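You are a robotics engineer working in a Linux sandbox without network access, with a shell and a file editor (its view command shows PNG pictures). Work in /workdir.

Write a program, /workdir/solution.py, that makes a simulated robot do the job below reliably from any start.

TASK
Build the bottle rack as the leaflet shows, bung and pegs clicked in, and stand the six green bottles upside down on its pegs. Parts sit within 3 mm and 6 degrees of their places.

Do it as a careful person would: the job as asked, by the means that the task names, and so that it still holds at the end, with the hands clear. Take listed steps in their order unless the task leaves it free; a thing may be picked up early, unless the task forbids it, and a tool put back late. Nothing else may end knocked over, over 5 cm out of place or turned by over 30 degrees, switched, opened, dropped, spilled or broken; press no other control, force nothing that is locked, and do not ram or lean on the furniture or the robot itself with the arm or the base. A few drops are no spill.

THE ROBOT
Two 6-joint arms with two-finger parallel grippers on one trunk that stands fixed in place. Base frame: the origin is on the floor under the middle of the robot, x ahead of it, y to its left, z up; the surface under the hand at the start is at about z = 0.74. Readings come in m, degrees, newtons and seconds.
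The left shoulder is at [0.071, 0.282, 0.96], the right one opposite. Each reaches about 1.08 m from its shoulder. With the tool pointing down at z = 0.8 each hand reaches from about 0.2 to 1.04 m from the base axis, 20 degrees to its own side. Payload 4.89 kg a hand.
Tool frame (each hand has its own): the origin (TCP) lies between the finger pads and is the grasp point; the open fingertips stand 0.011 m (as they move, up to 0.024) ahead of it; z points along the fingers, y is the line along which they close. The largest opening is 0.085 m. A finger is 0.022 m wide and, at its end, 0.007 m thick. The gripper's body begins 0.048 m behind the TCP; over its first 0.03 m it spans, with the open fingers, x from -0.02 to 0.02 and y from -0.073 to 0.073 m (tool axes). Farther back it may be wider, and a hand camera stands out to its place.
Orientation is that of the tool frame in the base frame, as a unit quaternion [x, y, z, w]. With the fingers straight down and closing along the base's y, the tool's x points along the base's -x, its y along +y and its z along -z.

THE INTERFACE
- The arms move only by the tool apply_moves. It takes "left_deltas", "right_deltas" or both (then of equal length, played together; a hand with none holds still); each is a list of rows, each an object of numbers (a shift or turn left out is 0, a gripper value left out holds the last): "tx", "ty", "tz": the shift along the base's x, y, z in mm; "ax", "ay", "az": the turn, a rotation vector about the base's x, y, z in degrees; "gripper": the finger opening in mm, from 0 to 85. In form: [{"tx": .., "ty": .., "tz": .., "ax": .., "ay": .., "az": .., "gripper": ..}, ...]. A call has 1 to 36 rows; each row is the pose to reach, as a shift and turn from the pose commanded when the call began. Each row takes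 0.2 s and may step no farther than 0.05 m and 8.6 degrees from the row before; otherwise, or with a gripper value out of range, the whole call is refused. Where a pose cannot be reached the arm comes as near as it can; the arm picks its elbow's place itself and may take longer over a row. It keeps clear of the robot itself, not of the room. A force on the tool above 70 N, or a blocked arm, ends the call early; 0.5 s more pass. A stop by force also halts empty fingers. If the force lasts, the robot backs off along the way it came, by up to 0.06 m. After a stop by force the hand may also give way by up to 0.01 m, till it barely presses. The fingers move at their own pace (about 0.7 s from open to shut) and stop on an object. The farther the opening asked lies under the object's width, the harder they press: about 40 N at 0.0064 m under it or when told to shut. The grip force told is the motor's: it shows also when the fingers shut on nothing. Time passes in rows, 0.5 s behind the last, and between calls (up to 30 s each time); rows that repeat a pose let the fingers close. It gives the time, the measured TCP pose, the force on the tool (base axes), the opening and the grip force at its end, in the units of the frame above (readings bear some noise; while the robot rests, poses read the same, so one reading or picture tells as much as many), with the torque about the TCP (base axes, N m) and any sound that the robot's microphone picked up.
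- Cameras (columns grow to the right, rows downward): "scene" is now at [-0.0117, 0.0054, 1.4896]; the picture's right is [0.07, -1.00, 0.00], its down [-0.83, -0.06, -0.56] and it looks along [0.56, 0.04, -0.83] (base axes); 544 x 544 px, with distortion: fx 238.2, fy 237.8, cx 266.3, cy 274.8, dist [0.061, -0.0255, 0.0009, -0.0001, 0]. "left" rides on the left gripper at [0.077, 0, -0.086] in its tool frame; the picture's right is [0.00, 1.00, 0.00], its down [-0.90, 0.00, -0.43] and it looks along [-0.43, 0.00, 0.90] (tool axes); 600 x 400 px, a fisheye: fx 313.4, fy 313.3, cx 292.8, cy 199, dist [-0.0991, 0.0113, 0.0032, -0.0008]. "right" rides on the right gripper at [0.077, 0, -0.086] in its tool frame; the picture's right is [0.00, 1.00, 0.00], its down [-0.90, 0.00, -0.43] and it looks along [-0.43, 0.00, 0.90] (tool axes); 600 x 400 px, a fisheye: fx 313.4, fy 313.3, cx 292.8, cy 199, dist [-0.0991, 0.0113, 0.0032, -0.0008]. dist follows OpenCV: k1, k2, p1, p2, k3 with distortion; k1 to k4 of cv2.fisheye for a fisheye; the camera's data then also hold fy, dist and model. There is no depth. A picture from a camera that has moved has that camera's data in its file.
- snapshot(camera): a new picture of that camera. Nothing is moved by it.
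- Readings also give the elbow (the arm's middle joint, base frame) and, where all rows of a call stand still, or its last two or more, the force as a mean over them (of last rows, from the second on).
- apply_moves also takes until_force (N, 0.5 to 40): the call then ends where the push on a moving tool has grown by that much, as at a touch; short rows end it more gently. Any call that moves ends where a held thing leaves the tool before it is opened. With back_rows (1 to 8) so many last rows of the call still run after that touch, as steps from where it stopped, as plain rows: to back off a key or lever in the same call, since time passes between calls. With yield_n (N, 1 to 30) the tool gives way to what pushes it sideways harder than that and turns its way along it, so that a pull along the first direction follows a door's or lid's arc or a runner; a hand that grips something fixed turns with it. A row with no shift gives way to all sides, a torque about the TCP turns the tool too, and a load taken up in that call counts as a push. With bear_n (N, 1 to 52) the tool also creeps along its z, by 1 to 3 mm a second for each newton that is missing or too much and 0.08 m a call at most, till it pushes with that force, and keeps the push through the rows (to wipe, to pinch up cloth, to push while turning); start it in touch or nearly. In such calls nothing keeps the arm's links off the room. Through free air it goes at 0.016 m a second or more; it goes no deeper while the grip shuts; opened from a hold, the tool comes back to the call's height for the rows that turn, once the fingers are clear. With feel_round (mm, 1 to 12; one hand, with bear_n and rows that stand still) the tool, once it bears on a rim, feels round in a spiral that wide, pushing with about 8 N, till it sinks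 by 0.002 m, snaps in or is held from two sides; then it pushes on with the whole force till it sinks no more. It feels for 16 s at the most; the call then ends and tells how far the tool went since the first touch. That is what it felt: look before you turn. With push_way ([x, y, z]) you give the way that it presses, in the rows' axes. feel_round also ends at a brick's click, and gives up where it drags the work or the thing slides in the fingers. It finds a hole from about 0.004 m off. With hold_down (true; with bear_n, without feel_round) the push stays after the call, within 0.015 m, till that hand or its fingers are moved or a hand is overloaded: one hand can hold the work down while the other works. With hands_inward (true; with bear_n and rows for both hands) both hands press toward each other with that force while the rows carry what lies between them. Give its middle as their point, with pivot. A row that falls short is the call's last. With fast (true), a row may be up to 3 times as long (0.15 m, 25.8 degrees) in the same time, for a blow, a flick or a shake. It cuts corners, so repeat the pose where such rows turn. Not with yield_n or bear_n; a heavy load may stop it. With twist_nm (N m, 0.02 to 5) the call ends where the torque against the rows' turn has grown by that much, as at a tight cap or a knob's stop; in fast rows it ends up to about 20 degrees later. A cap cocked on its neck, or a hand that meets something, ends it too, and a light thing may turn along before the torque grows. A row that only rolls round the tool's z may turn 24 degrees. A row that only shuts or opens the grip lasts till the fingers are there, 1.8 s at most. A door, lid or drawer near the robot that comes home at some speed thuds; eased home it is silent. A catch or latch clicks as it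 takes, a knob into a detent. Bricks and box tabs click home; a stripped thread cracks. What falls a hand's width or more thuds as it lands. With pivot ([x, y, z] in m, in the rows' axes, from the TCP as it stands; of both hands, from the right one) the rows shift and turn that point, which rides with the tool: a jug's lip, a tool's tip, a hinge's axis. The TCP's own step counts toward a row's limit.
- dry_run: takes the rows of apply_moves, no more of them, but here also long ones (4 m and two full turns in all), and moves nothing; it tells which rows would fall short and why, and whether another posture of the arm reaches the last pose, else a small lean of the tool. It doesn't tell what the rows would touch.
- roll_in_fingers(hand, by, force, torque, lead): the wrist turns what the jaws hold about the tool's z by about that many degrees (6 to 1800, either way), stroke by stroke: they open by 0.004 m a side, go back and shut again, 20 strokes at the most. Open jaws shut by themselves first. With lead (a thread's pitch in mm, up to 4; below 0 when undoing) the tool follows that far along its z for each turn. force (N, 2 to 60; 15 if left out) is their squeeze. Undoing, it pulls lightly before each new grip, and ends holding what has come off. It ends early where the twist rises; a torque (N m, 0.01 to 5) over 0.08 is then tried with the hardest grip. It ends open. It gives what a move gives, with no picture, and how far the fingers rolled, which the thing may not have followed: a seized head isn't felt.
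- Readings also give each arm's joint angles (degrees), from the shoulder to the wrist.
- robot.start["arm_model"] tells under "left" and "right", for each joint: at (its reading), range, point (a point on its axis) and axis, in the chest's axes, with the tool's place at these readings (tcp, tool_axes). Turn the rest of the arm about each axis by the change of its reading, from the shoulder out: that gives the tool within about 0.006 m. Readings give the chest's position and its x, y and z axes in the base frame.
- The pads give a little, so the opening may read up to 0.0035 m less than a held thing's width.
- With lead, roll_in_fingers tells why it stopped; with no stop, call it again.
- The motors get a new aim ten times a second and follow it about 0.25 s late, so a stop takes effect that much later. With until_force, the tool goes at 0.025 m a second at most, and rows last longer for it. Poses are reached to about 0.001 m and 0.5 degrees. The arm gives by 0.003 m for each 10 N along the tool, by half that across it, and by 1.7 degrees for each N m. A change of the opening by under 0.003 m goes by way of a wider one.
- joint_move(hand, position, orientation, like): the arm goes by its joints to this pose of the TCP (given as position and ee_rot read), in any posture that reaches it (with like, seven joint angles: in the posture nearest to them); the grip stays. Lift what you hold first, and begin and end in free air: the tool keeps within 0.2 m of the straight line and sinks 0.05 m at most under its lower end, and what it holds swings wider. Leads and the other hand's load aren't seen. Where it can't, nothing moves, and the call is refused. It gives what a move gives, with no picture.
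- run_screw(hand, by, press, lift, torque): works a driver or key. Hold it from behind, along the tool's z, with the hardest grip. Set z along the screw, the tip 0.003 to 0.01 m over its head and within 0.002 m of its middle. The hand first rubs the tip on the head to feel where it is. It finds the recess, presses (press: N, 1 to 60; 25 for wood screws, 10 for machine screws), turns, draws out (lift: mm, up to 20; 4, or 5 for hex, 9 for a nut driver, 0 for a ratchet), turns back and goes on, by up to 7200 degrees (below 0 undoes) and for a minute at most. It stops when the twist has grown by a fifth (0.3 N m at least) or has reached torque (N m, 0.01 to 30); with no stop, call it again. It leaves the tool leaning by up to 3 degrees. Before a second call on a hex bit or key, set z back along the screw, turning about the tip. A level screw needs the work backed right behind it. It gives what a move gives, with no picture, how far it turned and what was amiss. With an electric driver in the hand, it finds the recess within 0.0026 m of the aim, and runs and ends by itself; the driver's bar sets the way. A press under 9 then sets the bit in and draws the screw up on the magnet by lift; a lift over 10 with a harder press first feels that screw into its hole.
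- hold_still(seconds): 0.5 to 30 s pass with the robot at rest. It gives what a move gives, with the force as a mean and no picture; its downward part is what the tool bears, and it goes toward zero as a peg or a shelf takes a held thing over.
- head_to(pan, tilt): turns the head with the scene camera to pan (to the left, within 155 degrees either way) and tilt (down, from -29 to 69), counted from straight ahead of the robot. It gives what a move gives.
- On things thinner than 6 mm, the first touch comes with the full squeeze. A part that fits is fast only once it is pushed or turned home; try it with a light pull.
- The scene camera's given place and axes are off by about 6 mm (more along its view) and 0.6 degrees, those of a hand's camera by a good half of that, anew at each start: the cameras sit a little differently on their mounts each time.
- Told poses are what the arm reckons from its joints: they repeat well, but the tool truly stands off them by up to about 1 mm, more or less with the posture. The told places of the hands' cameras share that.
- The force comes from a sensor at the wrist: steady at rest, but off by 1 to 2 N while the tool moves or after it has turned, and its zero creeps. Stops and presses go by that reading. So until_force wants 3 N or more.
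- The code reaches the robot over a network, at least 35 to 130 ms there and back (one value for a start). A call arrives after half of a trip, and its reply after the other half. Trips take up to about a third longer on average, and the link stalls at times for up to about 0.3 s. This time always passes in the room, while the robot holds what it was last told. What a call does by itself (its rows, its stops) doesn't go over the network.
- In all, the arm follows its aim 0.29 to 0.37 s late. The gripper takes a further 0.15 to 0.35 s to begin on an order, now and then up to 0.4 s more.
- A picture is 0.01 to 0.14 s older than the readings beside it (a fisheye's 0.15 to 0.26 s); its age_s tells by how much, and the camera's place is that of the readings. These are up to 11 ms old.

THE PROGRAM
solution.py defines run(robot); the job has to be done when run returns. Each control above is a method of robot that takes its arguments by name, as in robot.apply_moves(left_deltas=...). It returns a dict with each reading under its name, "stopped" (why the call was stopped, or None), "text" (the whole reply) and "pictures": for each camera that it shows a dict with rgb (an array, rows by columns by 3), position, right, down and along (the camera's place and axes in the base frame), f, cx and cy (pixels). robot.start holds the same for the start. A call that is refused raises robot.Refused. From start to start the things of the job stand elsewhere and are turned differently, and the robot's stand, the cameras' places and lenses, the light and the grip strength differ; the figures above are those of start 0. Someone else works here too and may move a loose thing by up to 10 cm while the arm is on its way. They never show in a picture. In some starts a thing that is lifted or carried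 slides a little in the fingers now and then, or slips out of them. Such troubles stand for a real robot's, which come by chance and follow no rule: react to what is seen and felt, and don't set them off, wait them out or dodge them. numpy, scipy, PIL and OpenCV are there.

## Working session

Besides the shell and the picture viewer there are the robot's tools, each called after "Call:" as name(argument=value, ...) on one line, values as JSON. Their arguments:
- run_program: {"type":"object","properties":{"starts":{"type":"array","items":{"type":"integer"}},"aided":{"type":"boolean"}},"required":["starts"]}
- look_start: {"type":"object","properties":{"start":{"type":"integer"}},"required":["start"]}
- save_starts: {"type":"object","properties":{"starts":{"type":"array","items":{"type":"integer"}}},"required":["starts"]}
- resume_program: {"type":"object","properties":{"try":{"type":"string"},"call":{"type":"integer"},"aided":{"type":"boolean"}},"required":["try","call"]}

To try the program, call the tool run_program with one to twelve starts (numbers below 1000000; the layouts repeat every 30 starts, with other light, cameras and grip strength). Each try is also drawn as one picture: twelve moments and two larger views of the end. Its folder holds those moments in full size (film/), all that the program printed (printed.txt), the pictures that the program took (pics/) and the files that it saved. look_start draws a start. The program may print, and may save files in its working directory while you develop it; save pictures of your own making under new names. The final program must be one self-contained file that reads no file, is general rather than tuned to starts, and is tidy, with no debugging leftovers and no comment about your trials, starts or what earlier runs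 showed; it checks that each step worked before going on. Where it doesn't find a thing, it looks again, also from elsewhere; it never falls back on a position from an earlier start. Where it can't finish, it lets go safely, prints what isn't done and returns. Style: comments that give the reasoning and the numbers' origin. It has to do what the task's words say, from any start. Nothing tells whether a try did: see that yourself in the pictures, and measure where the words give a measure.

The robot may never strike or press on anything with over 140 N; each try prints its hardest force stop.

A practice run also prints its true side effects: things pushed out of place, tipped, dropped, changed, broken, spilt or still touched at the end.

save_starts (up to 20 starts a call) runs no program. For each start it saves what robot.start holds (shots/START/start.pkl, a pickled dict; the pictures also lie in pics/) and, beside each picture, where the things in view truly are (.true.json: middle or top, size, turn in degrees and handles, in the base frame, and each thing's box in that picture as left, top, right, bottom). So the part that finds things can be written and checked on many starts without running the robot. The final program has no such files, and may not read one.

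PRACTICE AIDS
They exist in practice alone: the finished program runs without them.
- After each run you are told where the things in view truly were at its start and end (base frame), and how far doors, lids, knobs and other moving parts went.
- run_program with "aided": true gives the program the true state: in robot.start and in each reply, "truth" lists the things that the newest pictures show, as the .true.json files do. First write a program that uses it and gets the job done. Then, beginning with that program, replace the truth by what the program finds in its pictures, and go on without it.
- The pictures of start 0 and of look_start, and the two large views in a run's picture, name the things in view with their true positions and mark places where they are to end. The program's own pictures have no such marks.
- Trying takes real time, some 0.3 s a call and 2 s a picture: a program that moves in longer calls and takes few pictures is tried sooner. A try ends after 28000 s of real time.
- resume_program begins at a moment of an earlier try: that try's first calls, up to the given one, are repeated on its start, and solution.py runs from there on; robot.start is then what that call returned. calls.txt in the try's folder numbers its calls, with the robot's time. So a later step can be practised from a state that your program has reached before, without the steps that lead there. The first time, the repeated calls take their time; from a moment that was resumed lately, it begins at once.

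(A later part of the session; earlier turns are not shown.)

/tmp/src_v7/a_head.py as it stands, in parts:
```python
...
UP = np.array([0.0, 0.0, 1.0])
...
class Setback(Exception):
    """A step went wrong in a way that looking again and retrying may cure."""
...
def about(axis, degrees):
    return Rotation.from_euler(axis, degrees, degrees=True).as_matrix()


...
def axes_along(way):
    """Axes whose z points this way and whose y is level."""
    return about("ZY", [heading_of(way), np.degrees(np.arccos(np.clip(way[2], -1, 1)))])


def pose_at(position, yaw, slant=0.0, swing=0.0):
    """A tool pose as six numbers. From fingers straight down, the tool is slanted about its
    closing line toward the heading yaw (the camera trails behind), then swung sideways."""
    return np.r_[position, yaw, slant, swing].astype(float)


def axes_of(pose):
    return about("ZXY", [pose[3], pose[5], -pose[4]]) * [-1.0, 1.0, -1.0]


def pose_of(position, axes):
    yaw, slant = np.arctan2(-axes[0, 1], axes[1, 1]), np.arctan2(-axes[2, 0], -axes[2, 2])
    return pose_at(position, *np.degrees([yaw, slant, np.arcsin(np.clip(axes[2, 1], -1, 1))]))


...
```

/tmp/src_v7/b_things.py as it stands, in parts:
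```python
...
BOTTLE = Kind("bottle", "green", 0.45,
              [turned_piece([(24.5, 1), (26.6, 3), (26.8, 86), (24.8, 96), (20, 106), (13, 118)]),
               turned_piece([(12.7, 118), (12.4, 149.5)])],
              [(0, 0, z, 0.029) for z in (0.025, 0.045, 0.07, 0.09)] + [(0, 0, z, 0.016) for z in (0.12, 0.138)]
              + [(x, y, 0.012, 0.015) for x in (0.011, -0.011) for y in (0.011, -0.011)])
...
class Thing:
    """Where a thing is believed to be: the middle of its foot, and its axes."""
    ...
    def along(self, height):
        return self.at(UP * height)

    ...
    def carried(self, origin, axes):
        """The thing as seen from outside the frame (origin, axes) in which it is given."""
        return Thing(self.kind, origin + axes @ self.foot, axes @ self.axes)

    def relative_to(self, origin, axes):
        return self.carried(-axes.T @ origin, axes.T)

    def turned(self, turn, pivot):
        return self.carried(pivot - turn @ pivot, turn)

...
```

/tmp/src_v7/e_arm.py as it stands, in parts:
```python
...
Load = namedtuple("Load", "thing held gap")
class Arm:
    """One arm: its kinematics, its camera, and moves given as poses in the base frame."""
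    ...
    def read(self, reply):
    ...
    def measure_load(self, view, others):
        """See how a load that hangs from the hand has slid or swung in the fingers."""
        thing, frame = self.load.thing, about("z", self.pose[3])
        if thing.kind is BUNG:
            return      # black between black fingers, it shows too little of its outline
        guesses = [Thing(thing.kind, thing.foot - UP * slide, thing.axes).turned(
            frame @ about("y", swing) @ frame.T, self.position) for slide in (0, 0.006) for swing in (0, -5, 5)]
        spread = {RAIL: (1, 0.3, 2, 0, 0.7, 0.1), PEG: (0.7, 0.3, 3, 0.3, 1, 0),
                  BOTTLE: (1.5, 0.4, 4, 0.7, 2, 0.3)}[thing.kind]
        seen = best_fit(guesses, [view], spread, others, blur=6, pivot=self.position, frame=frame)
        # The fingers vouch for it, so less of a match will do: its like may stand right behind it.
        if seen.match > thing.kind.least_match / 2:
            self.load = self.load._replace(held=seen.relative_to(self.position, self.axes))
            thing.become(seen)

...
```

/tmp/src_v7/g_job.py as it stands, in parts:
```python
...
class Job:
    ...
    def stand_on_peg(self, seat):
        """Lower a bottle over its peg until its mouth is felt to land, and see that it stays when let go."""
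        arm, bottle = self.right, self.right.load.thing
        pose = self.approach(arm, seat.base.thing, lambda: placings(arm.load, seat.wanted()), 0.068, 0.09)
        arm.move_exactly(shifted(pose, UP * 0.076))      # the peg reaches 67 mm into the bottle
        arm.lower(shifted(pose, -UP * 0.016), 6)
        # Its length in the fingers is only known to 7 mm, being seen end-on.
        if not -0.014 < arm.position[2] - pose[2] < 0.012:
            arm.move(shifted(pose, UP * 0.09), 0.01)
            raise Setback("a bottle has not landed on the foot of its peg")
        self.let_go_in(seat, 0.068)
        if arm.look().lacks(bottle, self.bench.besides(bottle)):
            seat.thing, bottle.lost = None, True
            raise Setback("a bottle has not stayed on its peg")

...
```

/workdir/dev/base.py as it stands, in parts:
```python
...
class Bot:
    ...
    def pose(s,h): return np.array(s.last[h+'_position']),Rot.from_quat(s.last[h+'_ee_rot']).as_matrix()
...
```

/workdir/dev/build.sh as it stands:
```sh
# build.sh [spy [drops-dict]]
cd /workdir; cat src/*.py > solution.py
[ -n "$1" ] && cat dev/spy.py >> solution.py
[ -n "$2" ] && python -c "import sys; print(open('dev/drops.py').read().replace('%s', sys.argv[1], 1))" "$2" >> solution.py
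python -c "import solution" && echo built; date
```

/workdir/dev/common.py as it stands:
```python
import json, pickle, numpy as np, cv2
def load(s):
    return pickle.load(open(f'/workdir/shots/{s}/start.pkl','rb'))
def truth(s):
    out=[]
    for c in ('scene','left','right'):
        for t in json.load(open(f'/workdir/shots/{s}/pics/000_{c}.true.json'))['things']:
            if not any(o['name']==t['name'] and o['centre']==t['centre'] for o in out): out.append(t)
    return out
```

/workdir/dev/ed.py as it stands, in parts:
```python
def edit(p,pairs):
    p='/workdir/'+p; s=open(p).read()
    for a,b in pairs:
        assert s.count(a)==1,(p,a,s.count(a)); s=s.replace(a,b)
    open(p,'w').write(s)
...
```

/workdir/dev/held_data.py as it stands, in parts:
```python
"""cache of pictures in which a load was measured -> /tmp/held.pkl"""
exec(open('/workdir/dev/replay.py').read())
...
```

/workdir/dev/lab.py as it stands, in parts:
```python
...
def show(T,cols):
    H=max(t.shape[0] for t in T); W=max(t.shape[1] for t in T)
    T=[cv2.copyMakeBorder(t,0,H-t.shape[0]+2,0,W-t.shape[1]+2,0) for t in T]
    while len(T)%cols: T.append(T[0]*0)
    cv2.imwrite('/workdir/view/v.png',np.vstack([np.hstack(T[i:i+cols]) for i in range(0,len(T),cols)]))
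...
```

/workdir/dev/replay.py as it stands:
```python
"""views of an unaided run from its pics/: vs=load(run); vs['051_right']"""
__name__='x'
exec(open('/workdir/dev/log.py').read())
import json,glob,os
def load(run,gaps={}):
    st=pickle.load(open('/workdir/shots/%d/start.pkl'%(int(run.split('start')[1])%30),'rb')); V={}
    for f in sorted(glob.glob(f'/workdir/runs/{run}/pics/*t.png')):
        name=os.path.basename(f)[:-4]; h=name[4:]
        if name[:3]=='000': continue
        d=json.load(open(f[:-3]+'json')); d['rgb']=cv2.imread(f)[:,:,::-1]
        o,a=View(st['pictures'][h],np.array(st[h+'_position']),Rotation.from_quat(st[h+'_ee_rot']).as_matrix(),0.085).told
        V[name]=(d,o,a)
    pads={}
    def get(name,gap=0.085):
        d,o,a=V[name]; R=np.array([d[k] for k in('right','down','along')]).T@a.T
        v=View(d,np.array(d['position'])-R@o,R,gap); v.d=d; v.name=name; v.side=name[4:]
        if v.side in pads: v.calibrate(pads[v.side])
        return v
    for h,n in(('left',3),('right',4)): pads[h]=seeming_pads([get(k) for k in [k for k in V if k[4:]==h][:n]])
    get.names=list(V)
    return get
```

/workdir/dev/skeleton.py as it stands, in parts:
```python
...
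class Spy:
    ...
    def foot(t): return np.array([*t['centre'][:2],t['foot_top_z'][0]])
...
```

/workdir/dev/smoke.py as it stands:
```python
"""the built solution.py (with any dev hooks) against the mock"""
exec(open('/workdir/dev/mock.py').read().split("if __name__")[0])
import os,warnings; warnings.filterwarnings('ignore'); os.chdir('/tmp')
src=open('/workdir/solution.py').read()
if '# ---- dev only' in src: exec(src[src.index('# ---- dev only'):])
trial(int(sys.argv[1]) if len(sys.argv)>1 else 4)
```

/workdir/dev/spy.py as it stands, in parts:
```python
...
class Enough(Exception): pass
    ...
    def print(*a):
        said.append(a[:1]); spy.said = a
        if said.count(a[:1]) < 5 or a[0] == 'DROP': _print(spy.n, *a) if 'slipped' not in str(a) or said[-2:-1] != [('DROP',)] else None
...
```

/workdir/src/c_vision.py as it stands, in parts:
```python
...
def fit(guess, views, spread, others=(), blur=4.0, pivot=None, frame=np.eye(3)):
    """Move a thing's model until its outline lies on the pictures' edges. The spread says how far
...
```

```bash
cd /workdir && python - <<'E'
import sys; sys.path.insert(0,'dev')
from ed import *
edit('src/e_arm.py',[("""        guesses = [Thing(thing.kind, thing.foot - UP * slide, thing.axes).turned(
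            frame @ about("y", swing) @ frame.T, self.position) for slide in (0, 0.006) for swing in (0, -5, 5)]
""","""        slid = [Thing(thing.kind, thing.foot - UP * slide, thing.axes) for slide in (0, 0.006, 0.012)]
        guesses = [one.turned(frame @ about("y", swing) @ frame.T, self.position)
                   for one in slid for swing in (0, -5, 5)]
""")])
edit('src/g_job.py',[("""        arm, bottle = self.right, self.right.load.thing
""","""        arm, bottle, as_gripped = self.right, self.right.load.thing, self.right.load
"""),("""            raise Setback("a bottle has not landed on""","""            arm.load = as_gripped      # so that the errors of repeated measures do not add up
            raise Setback("a bottle has not landed on""")])
E
cat > dev/held_unaided.py <<'E'
"""bottle in the right hand, on pictures of unaided runs: measure against the prior from the hand-over"""
import sys; PAT=sys.argv[1]
exec(open('/workdir/dev/replay.py').read())
R=[];N=[]
for run in sorted(os.path.basename(r) for r in glob.glob('/workdir/runs/'+PAT)):
    g=load(run); held=None
    for name in [n for n in g.names if n.endswith('right')]:
        d=json.load(open(f'/workdir/runs/{run}/pics/{name}.json'))
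        if abs(d['right'][2])>0.9:
            v=g(name); tcp=v.tool[0]; s=fit(Thing(BOTTLE,tcp+(0,0.068,0),axes_along(np.array([0,1.,0]))),[v],(2,5,1,1,0,4),blur=8,pivot=tcp+(0.004,0.22,0))
            P=pose_at(s.along(0.012),0,30,90); held=s.relative_to(P[:3],axes_of(P)); held.foot[1]=0
        elif held is not None:
            v=g(name,0.055); a=Arm.__new__(Arm); a.position,a.axes=v.tool; a.pose=pose_of(*v.tool); th=held.carried(*v.tool); m=th.along(0.15); a.load=Load(th,held,0.055); a.measure_load(v,[])
            R.append(about('z',a.pose[3]).T@(th.along(0.15)-m)*1000); N.append((run,name)); held=None
R=np.array(R); print(len(R)); print(np.percentile(R,[0,3,16,50,84,97,100],axis=0).round(1)); print([(N[i],R[i].round(1)) for i in np.argsort(-abs(R-np.median(R,0)).max(1))[:5]])
E
export OMP_NUM_THREADS=1; python dev/held.py bottle >/tmp/a & python dev/held.py bottle 10 0 >/tmp/c; wait;  python dev/held.py peg > /tmp/d & python dev/held_unaided.py '040_*' > /tmp/b; wait; cat /tmp/a /tmp/c /tmp/d /tmp/b
```

```text
170 cols: before xyz, after xyz, mouth xy
[[ -3.8  -0.8 -24.4  -2.4  -1.8  -7.3  -5.2  -2.8]
 [ -3.1  -0.5  -2.8  -1.6  -1.3  -5.   -3.4  -2.2]
 [ -2.3  -0.   -0.5  -0.8  -0.7  -3.3  -1.7  -1.2]
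 [ -1.5   0.4   0.4   0.   -0.   -2.4   0.2  -0. ]
 [ -0.9   0.9   1.7   0.9   0.6  -1.5   1.6   1. ]
 [ -0.1   1.3   2.5   2.    1.2   1.1   4.3   2.2]
 [  2.3   2.    5.3   3.1   1.4   2.    8.6   2.7]]
[(('018_start11', 415), array([ 2. , -0.3, -5. ,  8.6, -0.7])), (('016_start3', 308), array([ 3.1, -1.3, -7.3,  6.9, -2.2])), (('016_start3', 201), array([ 1.8, -0.1, -3.2,  6.7,  0.3])), (('016_start3', 254), array([ 2.3, -0.5, -6.7,  5.5, -0.4]))]
170 cols: before xyz, after xyz, mouth xy
[[ -3.8  -0.8 -24.4  -4.9  -1.8  -4.3 -10.9  -2.8]
 [ -3.1  -0.5  -2.8  -1.9  -1.2  -3.7  -3.7  -2. ]
 [ -2.3  -0.   -0.5  -1.2  -0.7  -3.2  -2.4  -1.2]
 [ -1.5   0.4   0.4  -0.2  -0.   -2.2  -0.2  -0. ]
 [ -0.9   0.9   1.7   0.9   0.6   0.8   1.6   1. ]
 [ -0.1   1.3   2.5   1.6   1.2   1.7   3.1   2.2]
 [  2.3   2.    5.3   2.2   1.6  11.    7.    2.8]]
[(('025_start50', 340), array([ -4.9,   0.5,  11. , -10.9,   1.2])), (('016_start3', 201), array([ 1.8, -0.1, -3.2,  7. ,  0.3])), (('039_start76', 271), array([-3.9,  0.2,  8.6, -6.6,  0.1])), (('039_start34', 307), array([-1.9,  1.1, -2.3, -5.6,  2.3]))]
188 cols: before xyz, after xyz, mouth xy
[[-3.5 -1.  -5.6 -2.3 -1.1 -6.9  0.   0. ]
 [-1.3 -0.7 -1.6 -1.1 -0.8 -2.3  0.1  0. ]
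 [-0.5 -0.3 -1.3 -0.4 -0.5 -1.5  0.2  0. ]
 [ 0.4  0.1 -0.8  0.4 -0.1 -0.7  0.5  0. ]
 [ 1.1  0.5 -0.4  1.2  0.4 -0.   0.7  0. ]
 [ 2.1  0.8 -0.1  2.   1.   0.4  2.3  1. ]
 [ 2.8  1.   3.2  3.   1.3  0.9  4.6  3. ]]
[(('025_start53', 104), array([ 2.3, -0. , -6.9,  4.6,  0. ])), (('039_start83', 114), array([ 1.9,  0. , -3.5,  4.2,  0. ])), (('018_start11', 93), array([-0.1, -0.3, -1.3,  3.1,  0. ])), (('025_start54', 165), array([ 1.4, -0.3, -2.5,  3.1,  0. ]))]
69
[[-4.7 -2.6 -7. ]
 [-0.1 -1.6 -5.8]
 [ 1.7 -0.8 -4.6]
 [ 2.9 -0.  -3.7]
 [ 4.1  0.8 -2.3]
 [ 6.3  1.4 -1.1]
 [ 6.8  2.4 13. ]]
[(('040_start151', '375_right'), array([ 6.3, -0.3, 13. ])), (('040_start147', '364_right'), array([-4.7,  1.4, -1.7])), (('040_start150', '356_right'), array([ 6.8,  0.5, -6.3])), (('040_start150', '269_right'), array([ 6.4,  0.5, -5.1])), (('040_start147', '394_right'), array([-0.5,  0.6, -1.1]))]
```

```bash
cd /workdir && cat > /tmp/t19.py <<'E'
exec(open('/workdir/dev/replay.py').read())
T=[]
for run,name in (('040_start151','375_right'),('040_start147','364_right'),('040_start150','356_right')):
    T.append(cv2.resize(cv2.imread(f'runs/{run}/pics/{name}.png')[:,170:420],None,fx=1.5,fy=1.5))
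for d in pickle.load(open('/tmp/held.pkl','rb')):
    if (d['run'],d['n']) in (('025_start50',340),('016_start3',201),('039_start76',271),('025_start53',104),('039_start83',114)):
        im=cv2.resize(cv2.imdecode(d['pic']['png'],1)[:,170:420,::-1],None,fx=1.5,fy=1.5); cv2.putText(im,d['run'],(3,12),0,0.5,(0,255,255)); T.append(im)
show(T,4)
E
python /tmp/t19.py
```

```text
(no output)
```

View /workdir/view/v.png

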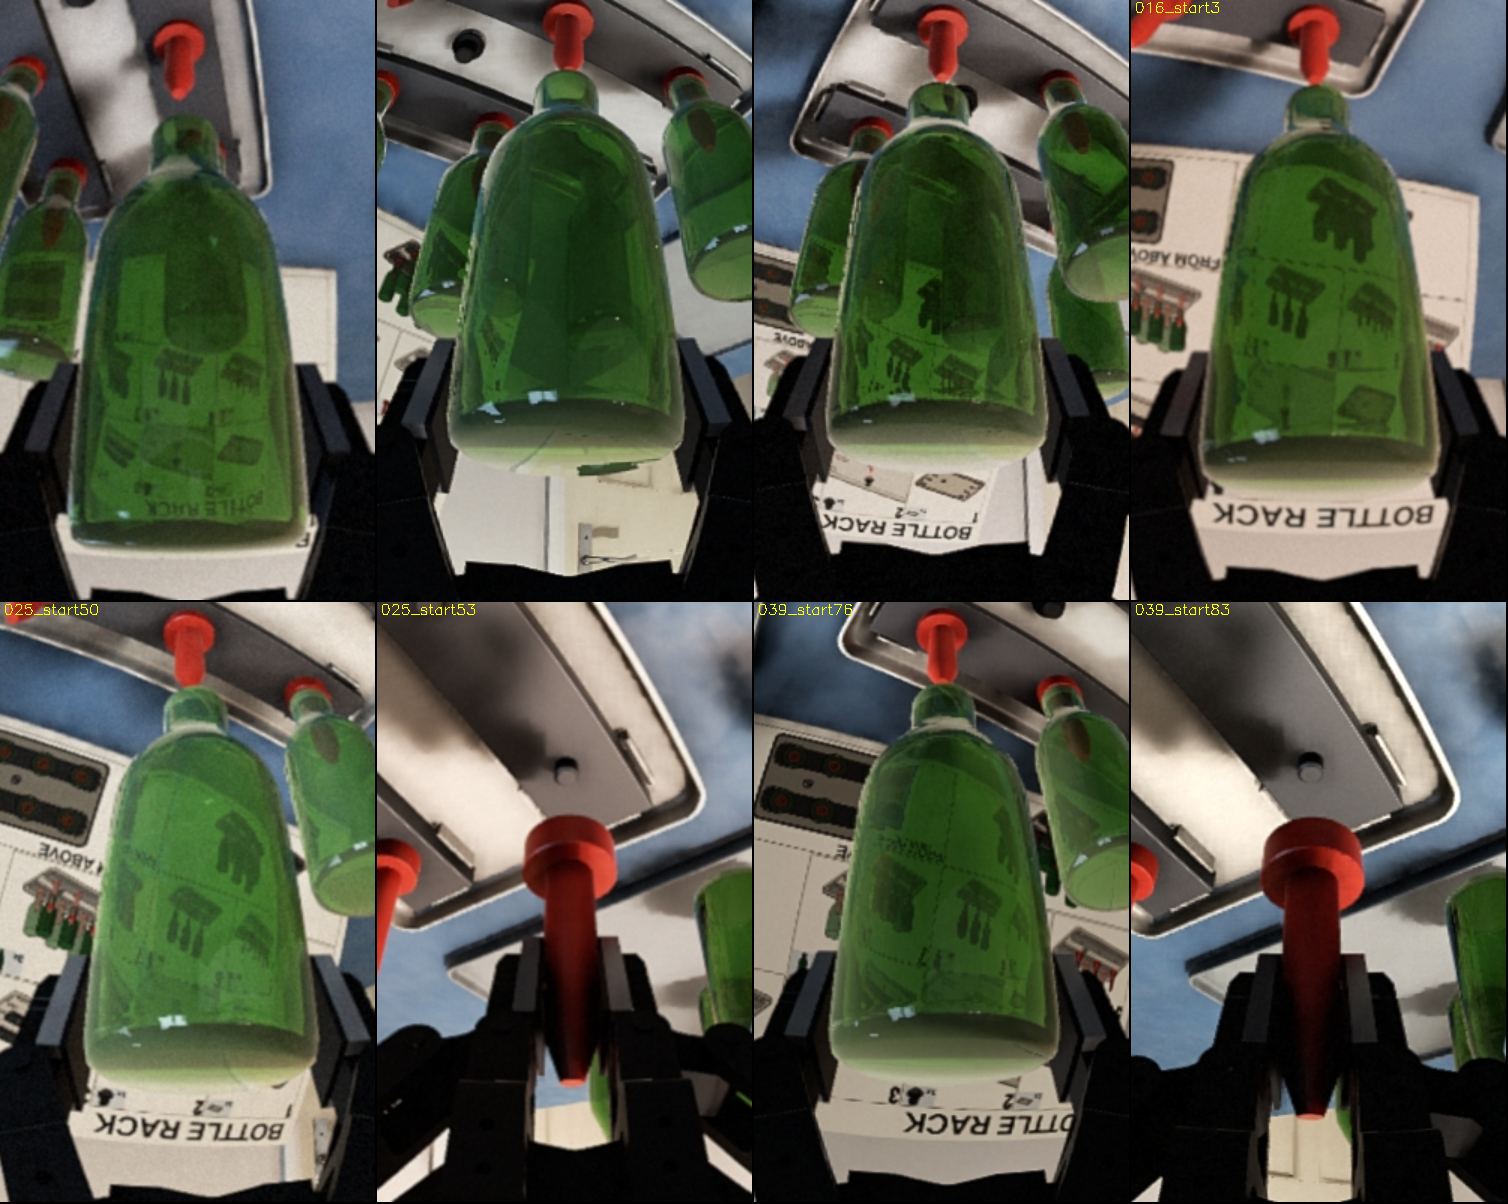

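```bash
cd /workdir; export OMP_NUM_THREADS=1; (timeout 550 python dev/reg.py survey 'runs=039_*' > /tmp/a 2>&1 & timeout 550 python dev/reg.py hover 'runs=039_*' > /tmp/b 2>&1; wait); cut -c1-230 /tmp/a /tmp/b
```

```text
pads              24 mean [ 0.   0.   0.   0.  97.4] sd [0. 0. 0. 0.] | worst 34:left [0. 0. 0. 0.] 34:right [0. 0. 0. 0.] | low 34:left 90 74:right 91 82:left 93
bottle            72 mean [-0.9  0.3 -1.   0.  75.2] sd [1.1 1.2 0.  0. ] | worst 75:0 [-4.3  2.3 -1.   0. ] 70:0 [ 0.9 -4.  -1.   0. ] | low 78:0 65 4:0 66 83:0 67
peg               72 mean [-0.3  0.6 -0.4 -0.1 85.1] sd [1.1 0.9 0.8 0.5] | worst 34:0 [-1.2  0.3 -5.3 -3. ] 4:0 [-1.8 -1.  -5.3 -3. ] | low 75:0 55 83:0 62 78:0 63
pan               12 mean [-1.   0.4 -0.   0.2  0. ] sd [0.8 0.9 0.  0.3] | worst 79:0 [-2.3  0.4 -0.   0.4] 75:0 [-1.8  1.3 -0.   0.5] | low 34:0 0 4:0 0 70:0 0
rail              24 mean [-0.6  0.6 -0.5 -0.  69.8] sd [0.9 0.8 0.  0.2] | worst 4:0 [-2.1 -0.5 -0.5 -0.1] 79:0 [-2.   1.3 -0.5  0.4] | low 77:0 61 82:0 61 75:0 64
bung              12 mean [-0.1  0.6  0.   0.  77.9] sd [0.9 1.  0.  0. ] | worst 75:0 [0.9 2.6 0.  0. ] 83:0 [0.6 2.  0.  0. ] | low 70:0 65 78:0 69 79:0 71
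bung              12 mean [-0.2  0.1  0.   0.  92.2] sd [0.5 0.8 0.  0. ] | worst 34:16 [-0.7  1.7  0.   0. ] 79:16 [ 0.  -1.2  0.   0. ] | low 75:16 69 76:16 73 74:16 94
pan under bung    12 mean [  0.4   0.4   0.    0.2 100. ] sd [0.7 0.6 0.  0.3] | worst 75:22 [1.7 0.2 0.  0.3] 70:22 [0.  1.4 0.  0.1] | low 34:22 100 4:22 100 70:22 100
rail              26 mean [ 0.3  0.1 -0.  -0.1 87.3] sd [0.8 0.4 0.  0.2] | worst 79:28 [ 1.4 -0.2  0.   0.4] 75:28 [ 1.3 -0.3  0.  -0.1] | low 74:58 66 74:28 68 70:28 78
pan under rail    24 mean [  0.8   0.2   0.    0.2 100. ] sd [1.3 1.1 0.  0.3] | worst 34:53 [-0.   2.9  0.   0.3] 34:34 [1.7 2.9 0.  0.2] | low 83:34 99 4:53 99 34:34 99
peg               85 mean [ 0.3  0.2  0.   0.  96.6] sd [0.6 0.6 0.  0. ] | worst 34:151 [-0.  -2.4  0.   0. ] 4:172 [ 1.4 -1.5  0.   0. ] | low 83:154 85 74:77 85 83:95 87
rail under peg    115 mean [ 0.   0.  -0.   0.1 77.5] sd [0.9 0.8 0.  0.4] | worst 81:214 [ 2.5 -0.8  0.   0.8] 4:311 [-2.4 -1.1  0.   0.6] | low 4:339 51 75:169 55 4:316 57
bottle            61 mean [ 0.2  0.4  0.   0.  78.3] sd [0.9 0.5 0.  0. ] | worst 34:192 [ 1.9 -0.1  0.   0. ] 34:219 [1.8 0.3 0.  0. ] | low 79:261 68 75:259 71 75:204 71
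peg under bottle  40 mean [ 0.6  0.1  0.   0.  95.3] sd [0.9 0.6 0.  0. ] | worst 34:236 [-1.5  2.   0.   0. ] 75:342 [1.9 0.4 0.  0. ] | low 75:249 89 77:299 90 74:267 91
```

```bash
cd /workdir && sh dev/build.sh && awk 'length>120' solution.py; python dev/smoke.py 3 2>&1 | tail -15; cp -r src /tmp/src_v8; grep -c "dev only" solution.py; wc -l solution.py
```

```text
built
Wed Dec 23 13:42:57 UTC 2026
3 0 OK  bad 1 time 611 calls 310 pics 60 cpu 12 minroom 0.0176 rail 29
      280 BAD posture left [ 0.45  0.35  0.9  -0.   30.   -0.  ] 0.637 False
0
1637 solution.py
```

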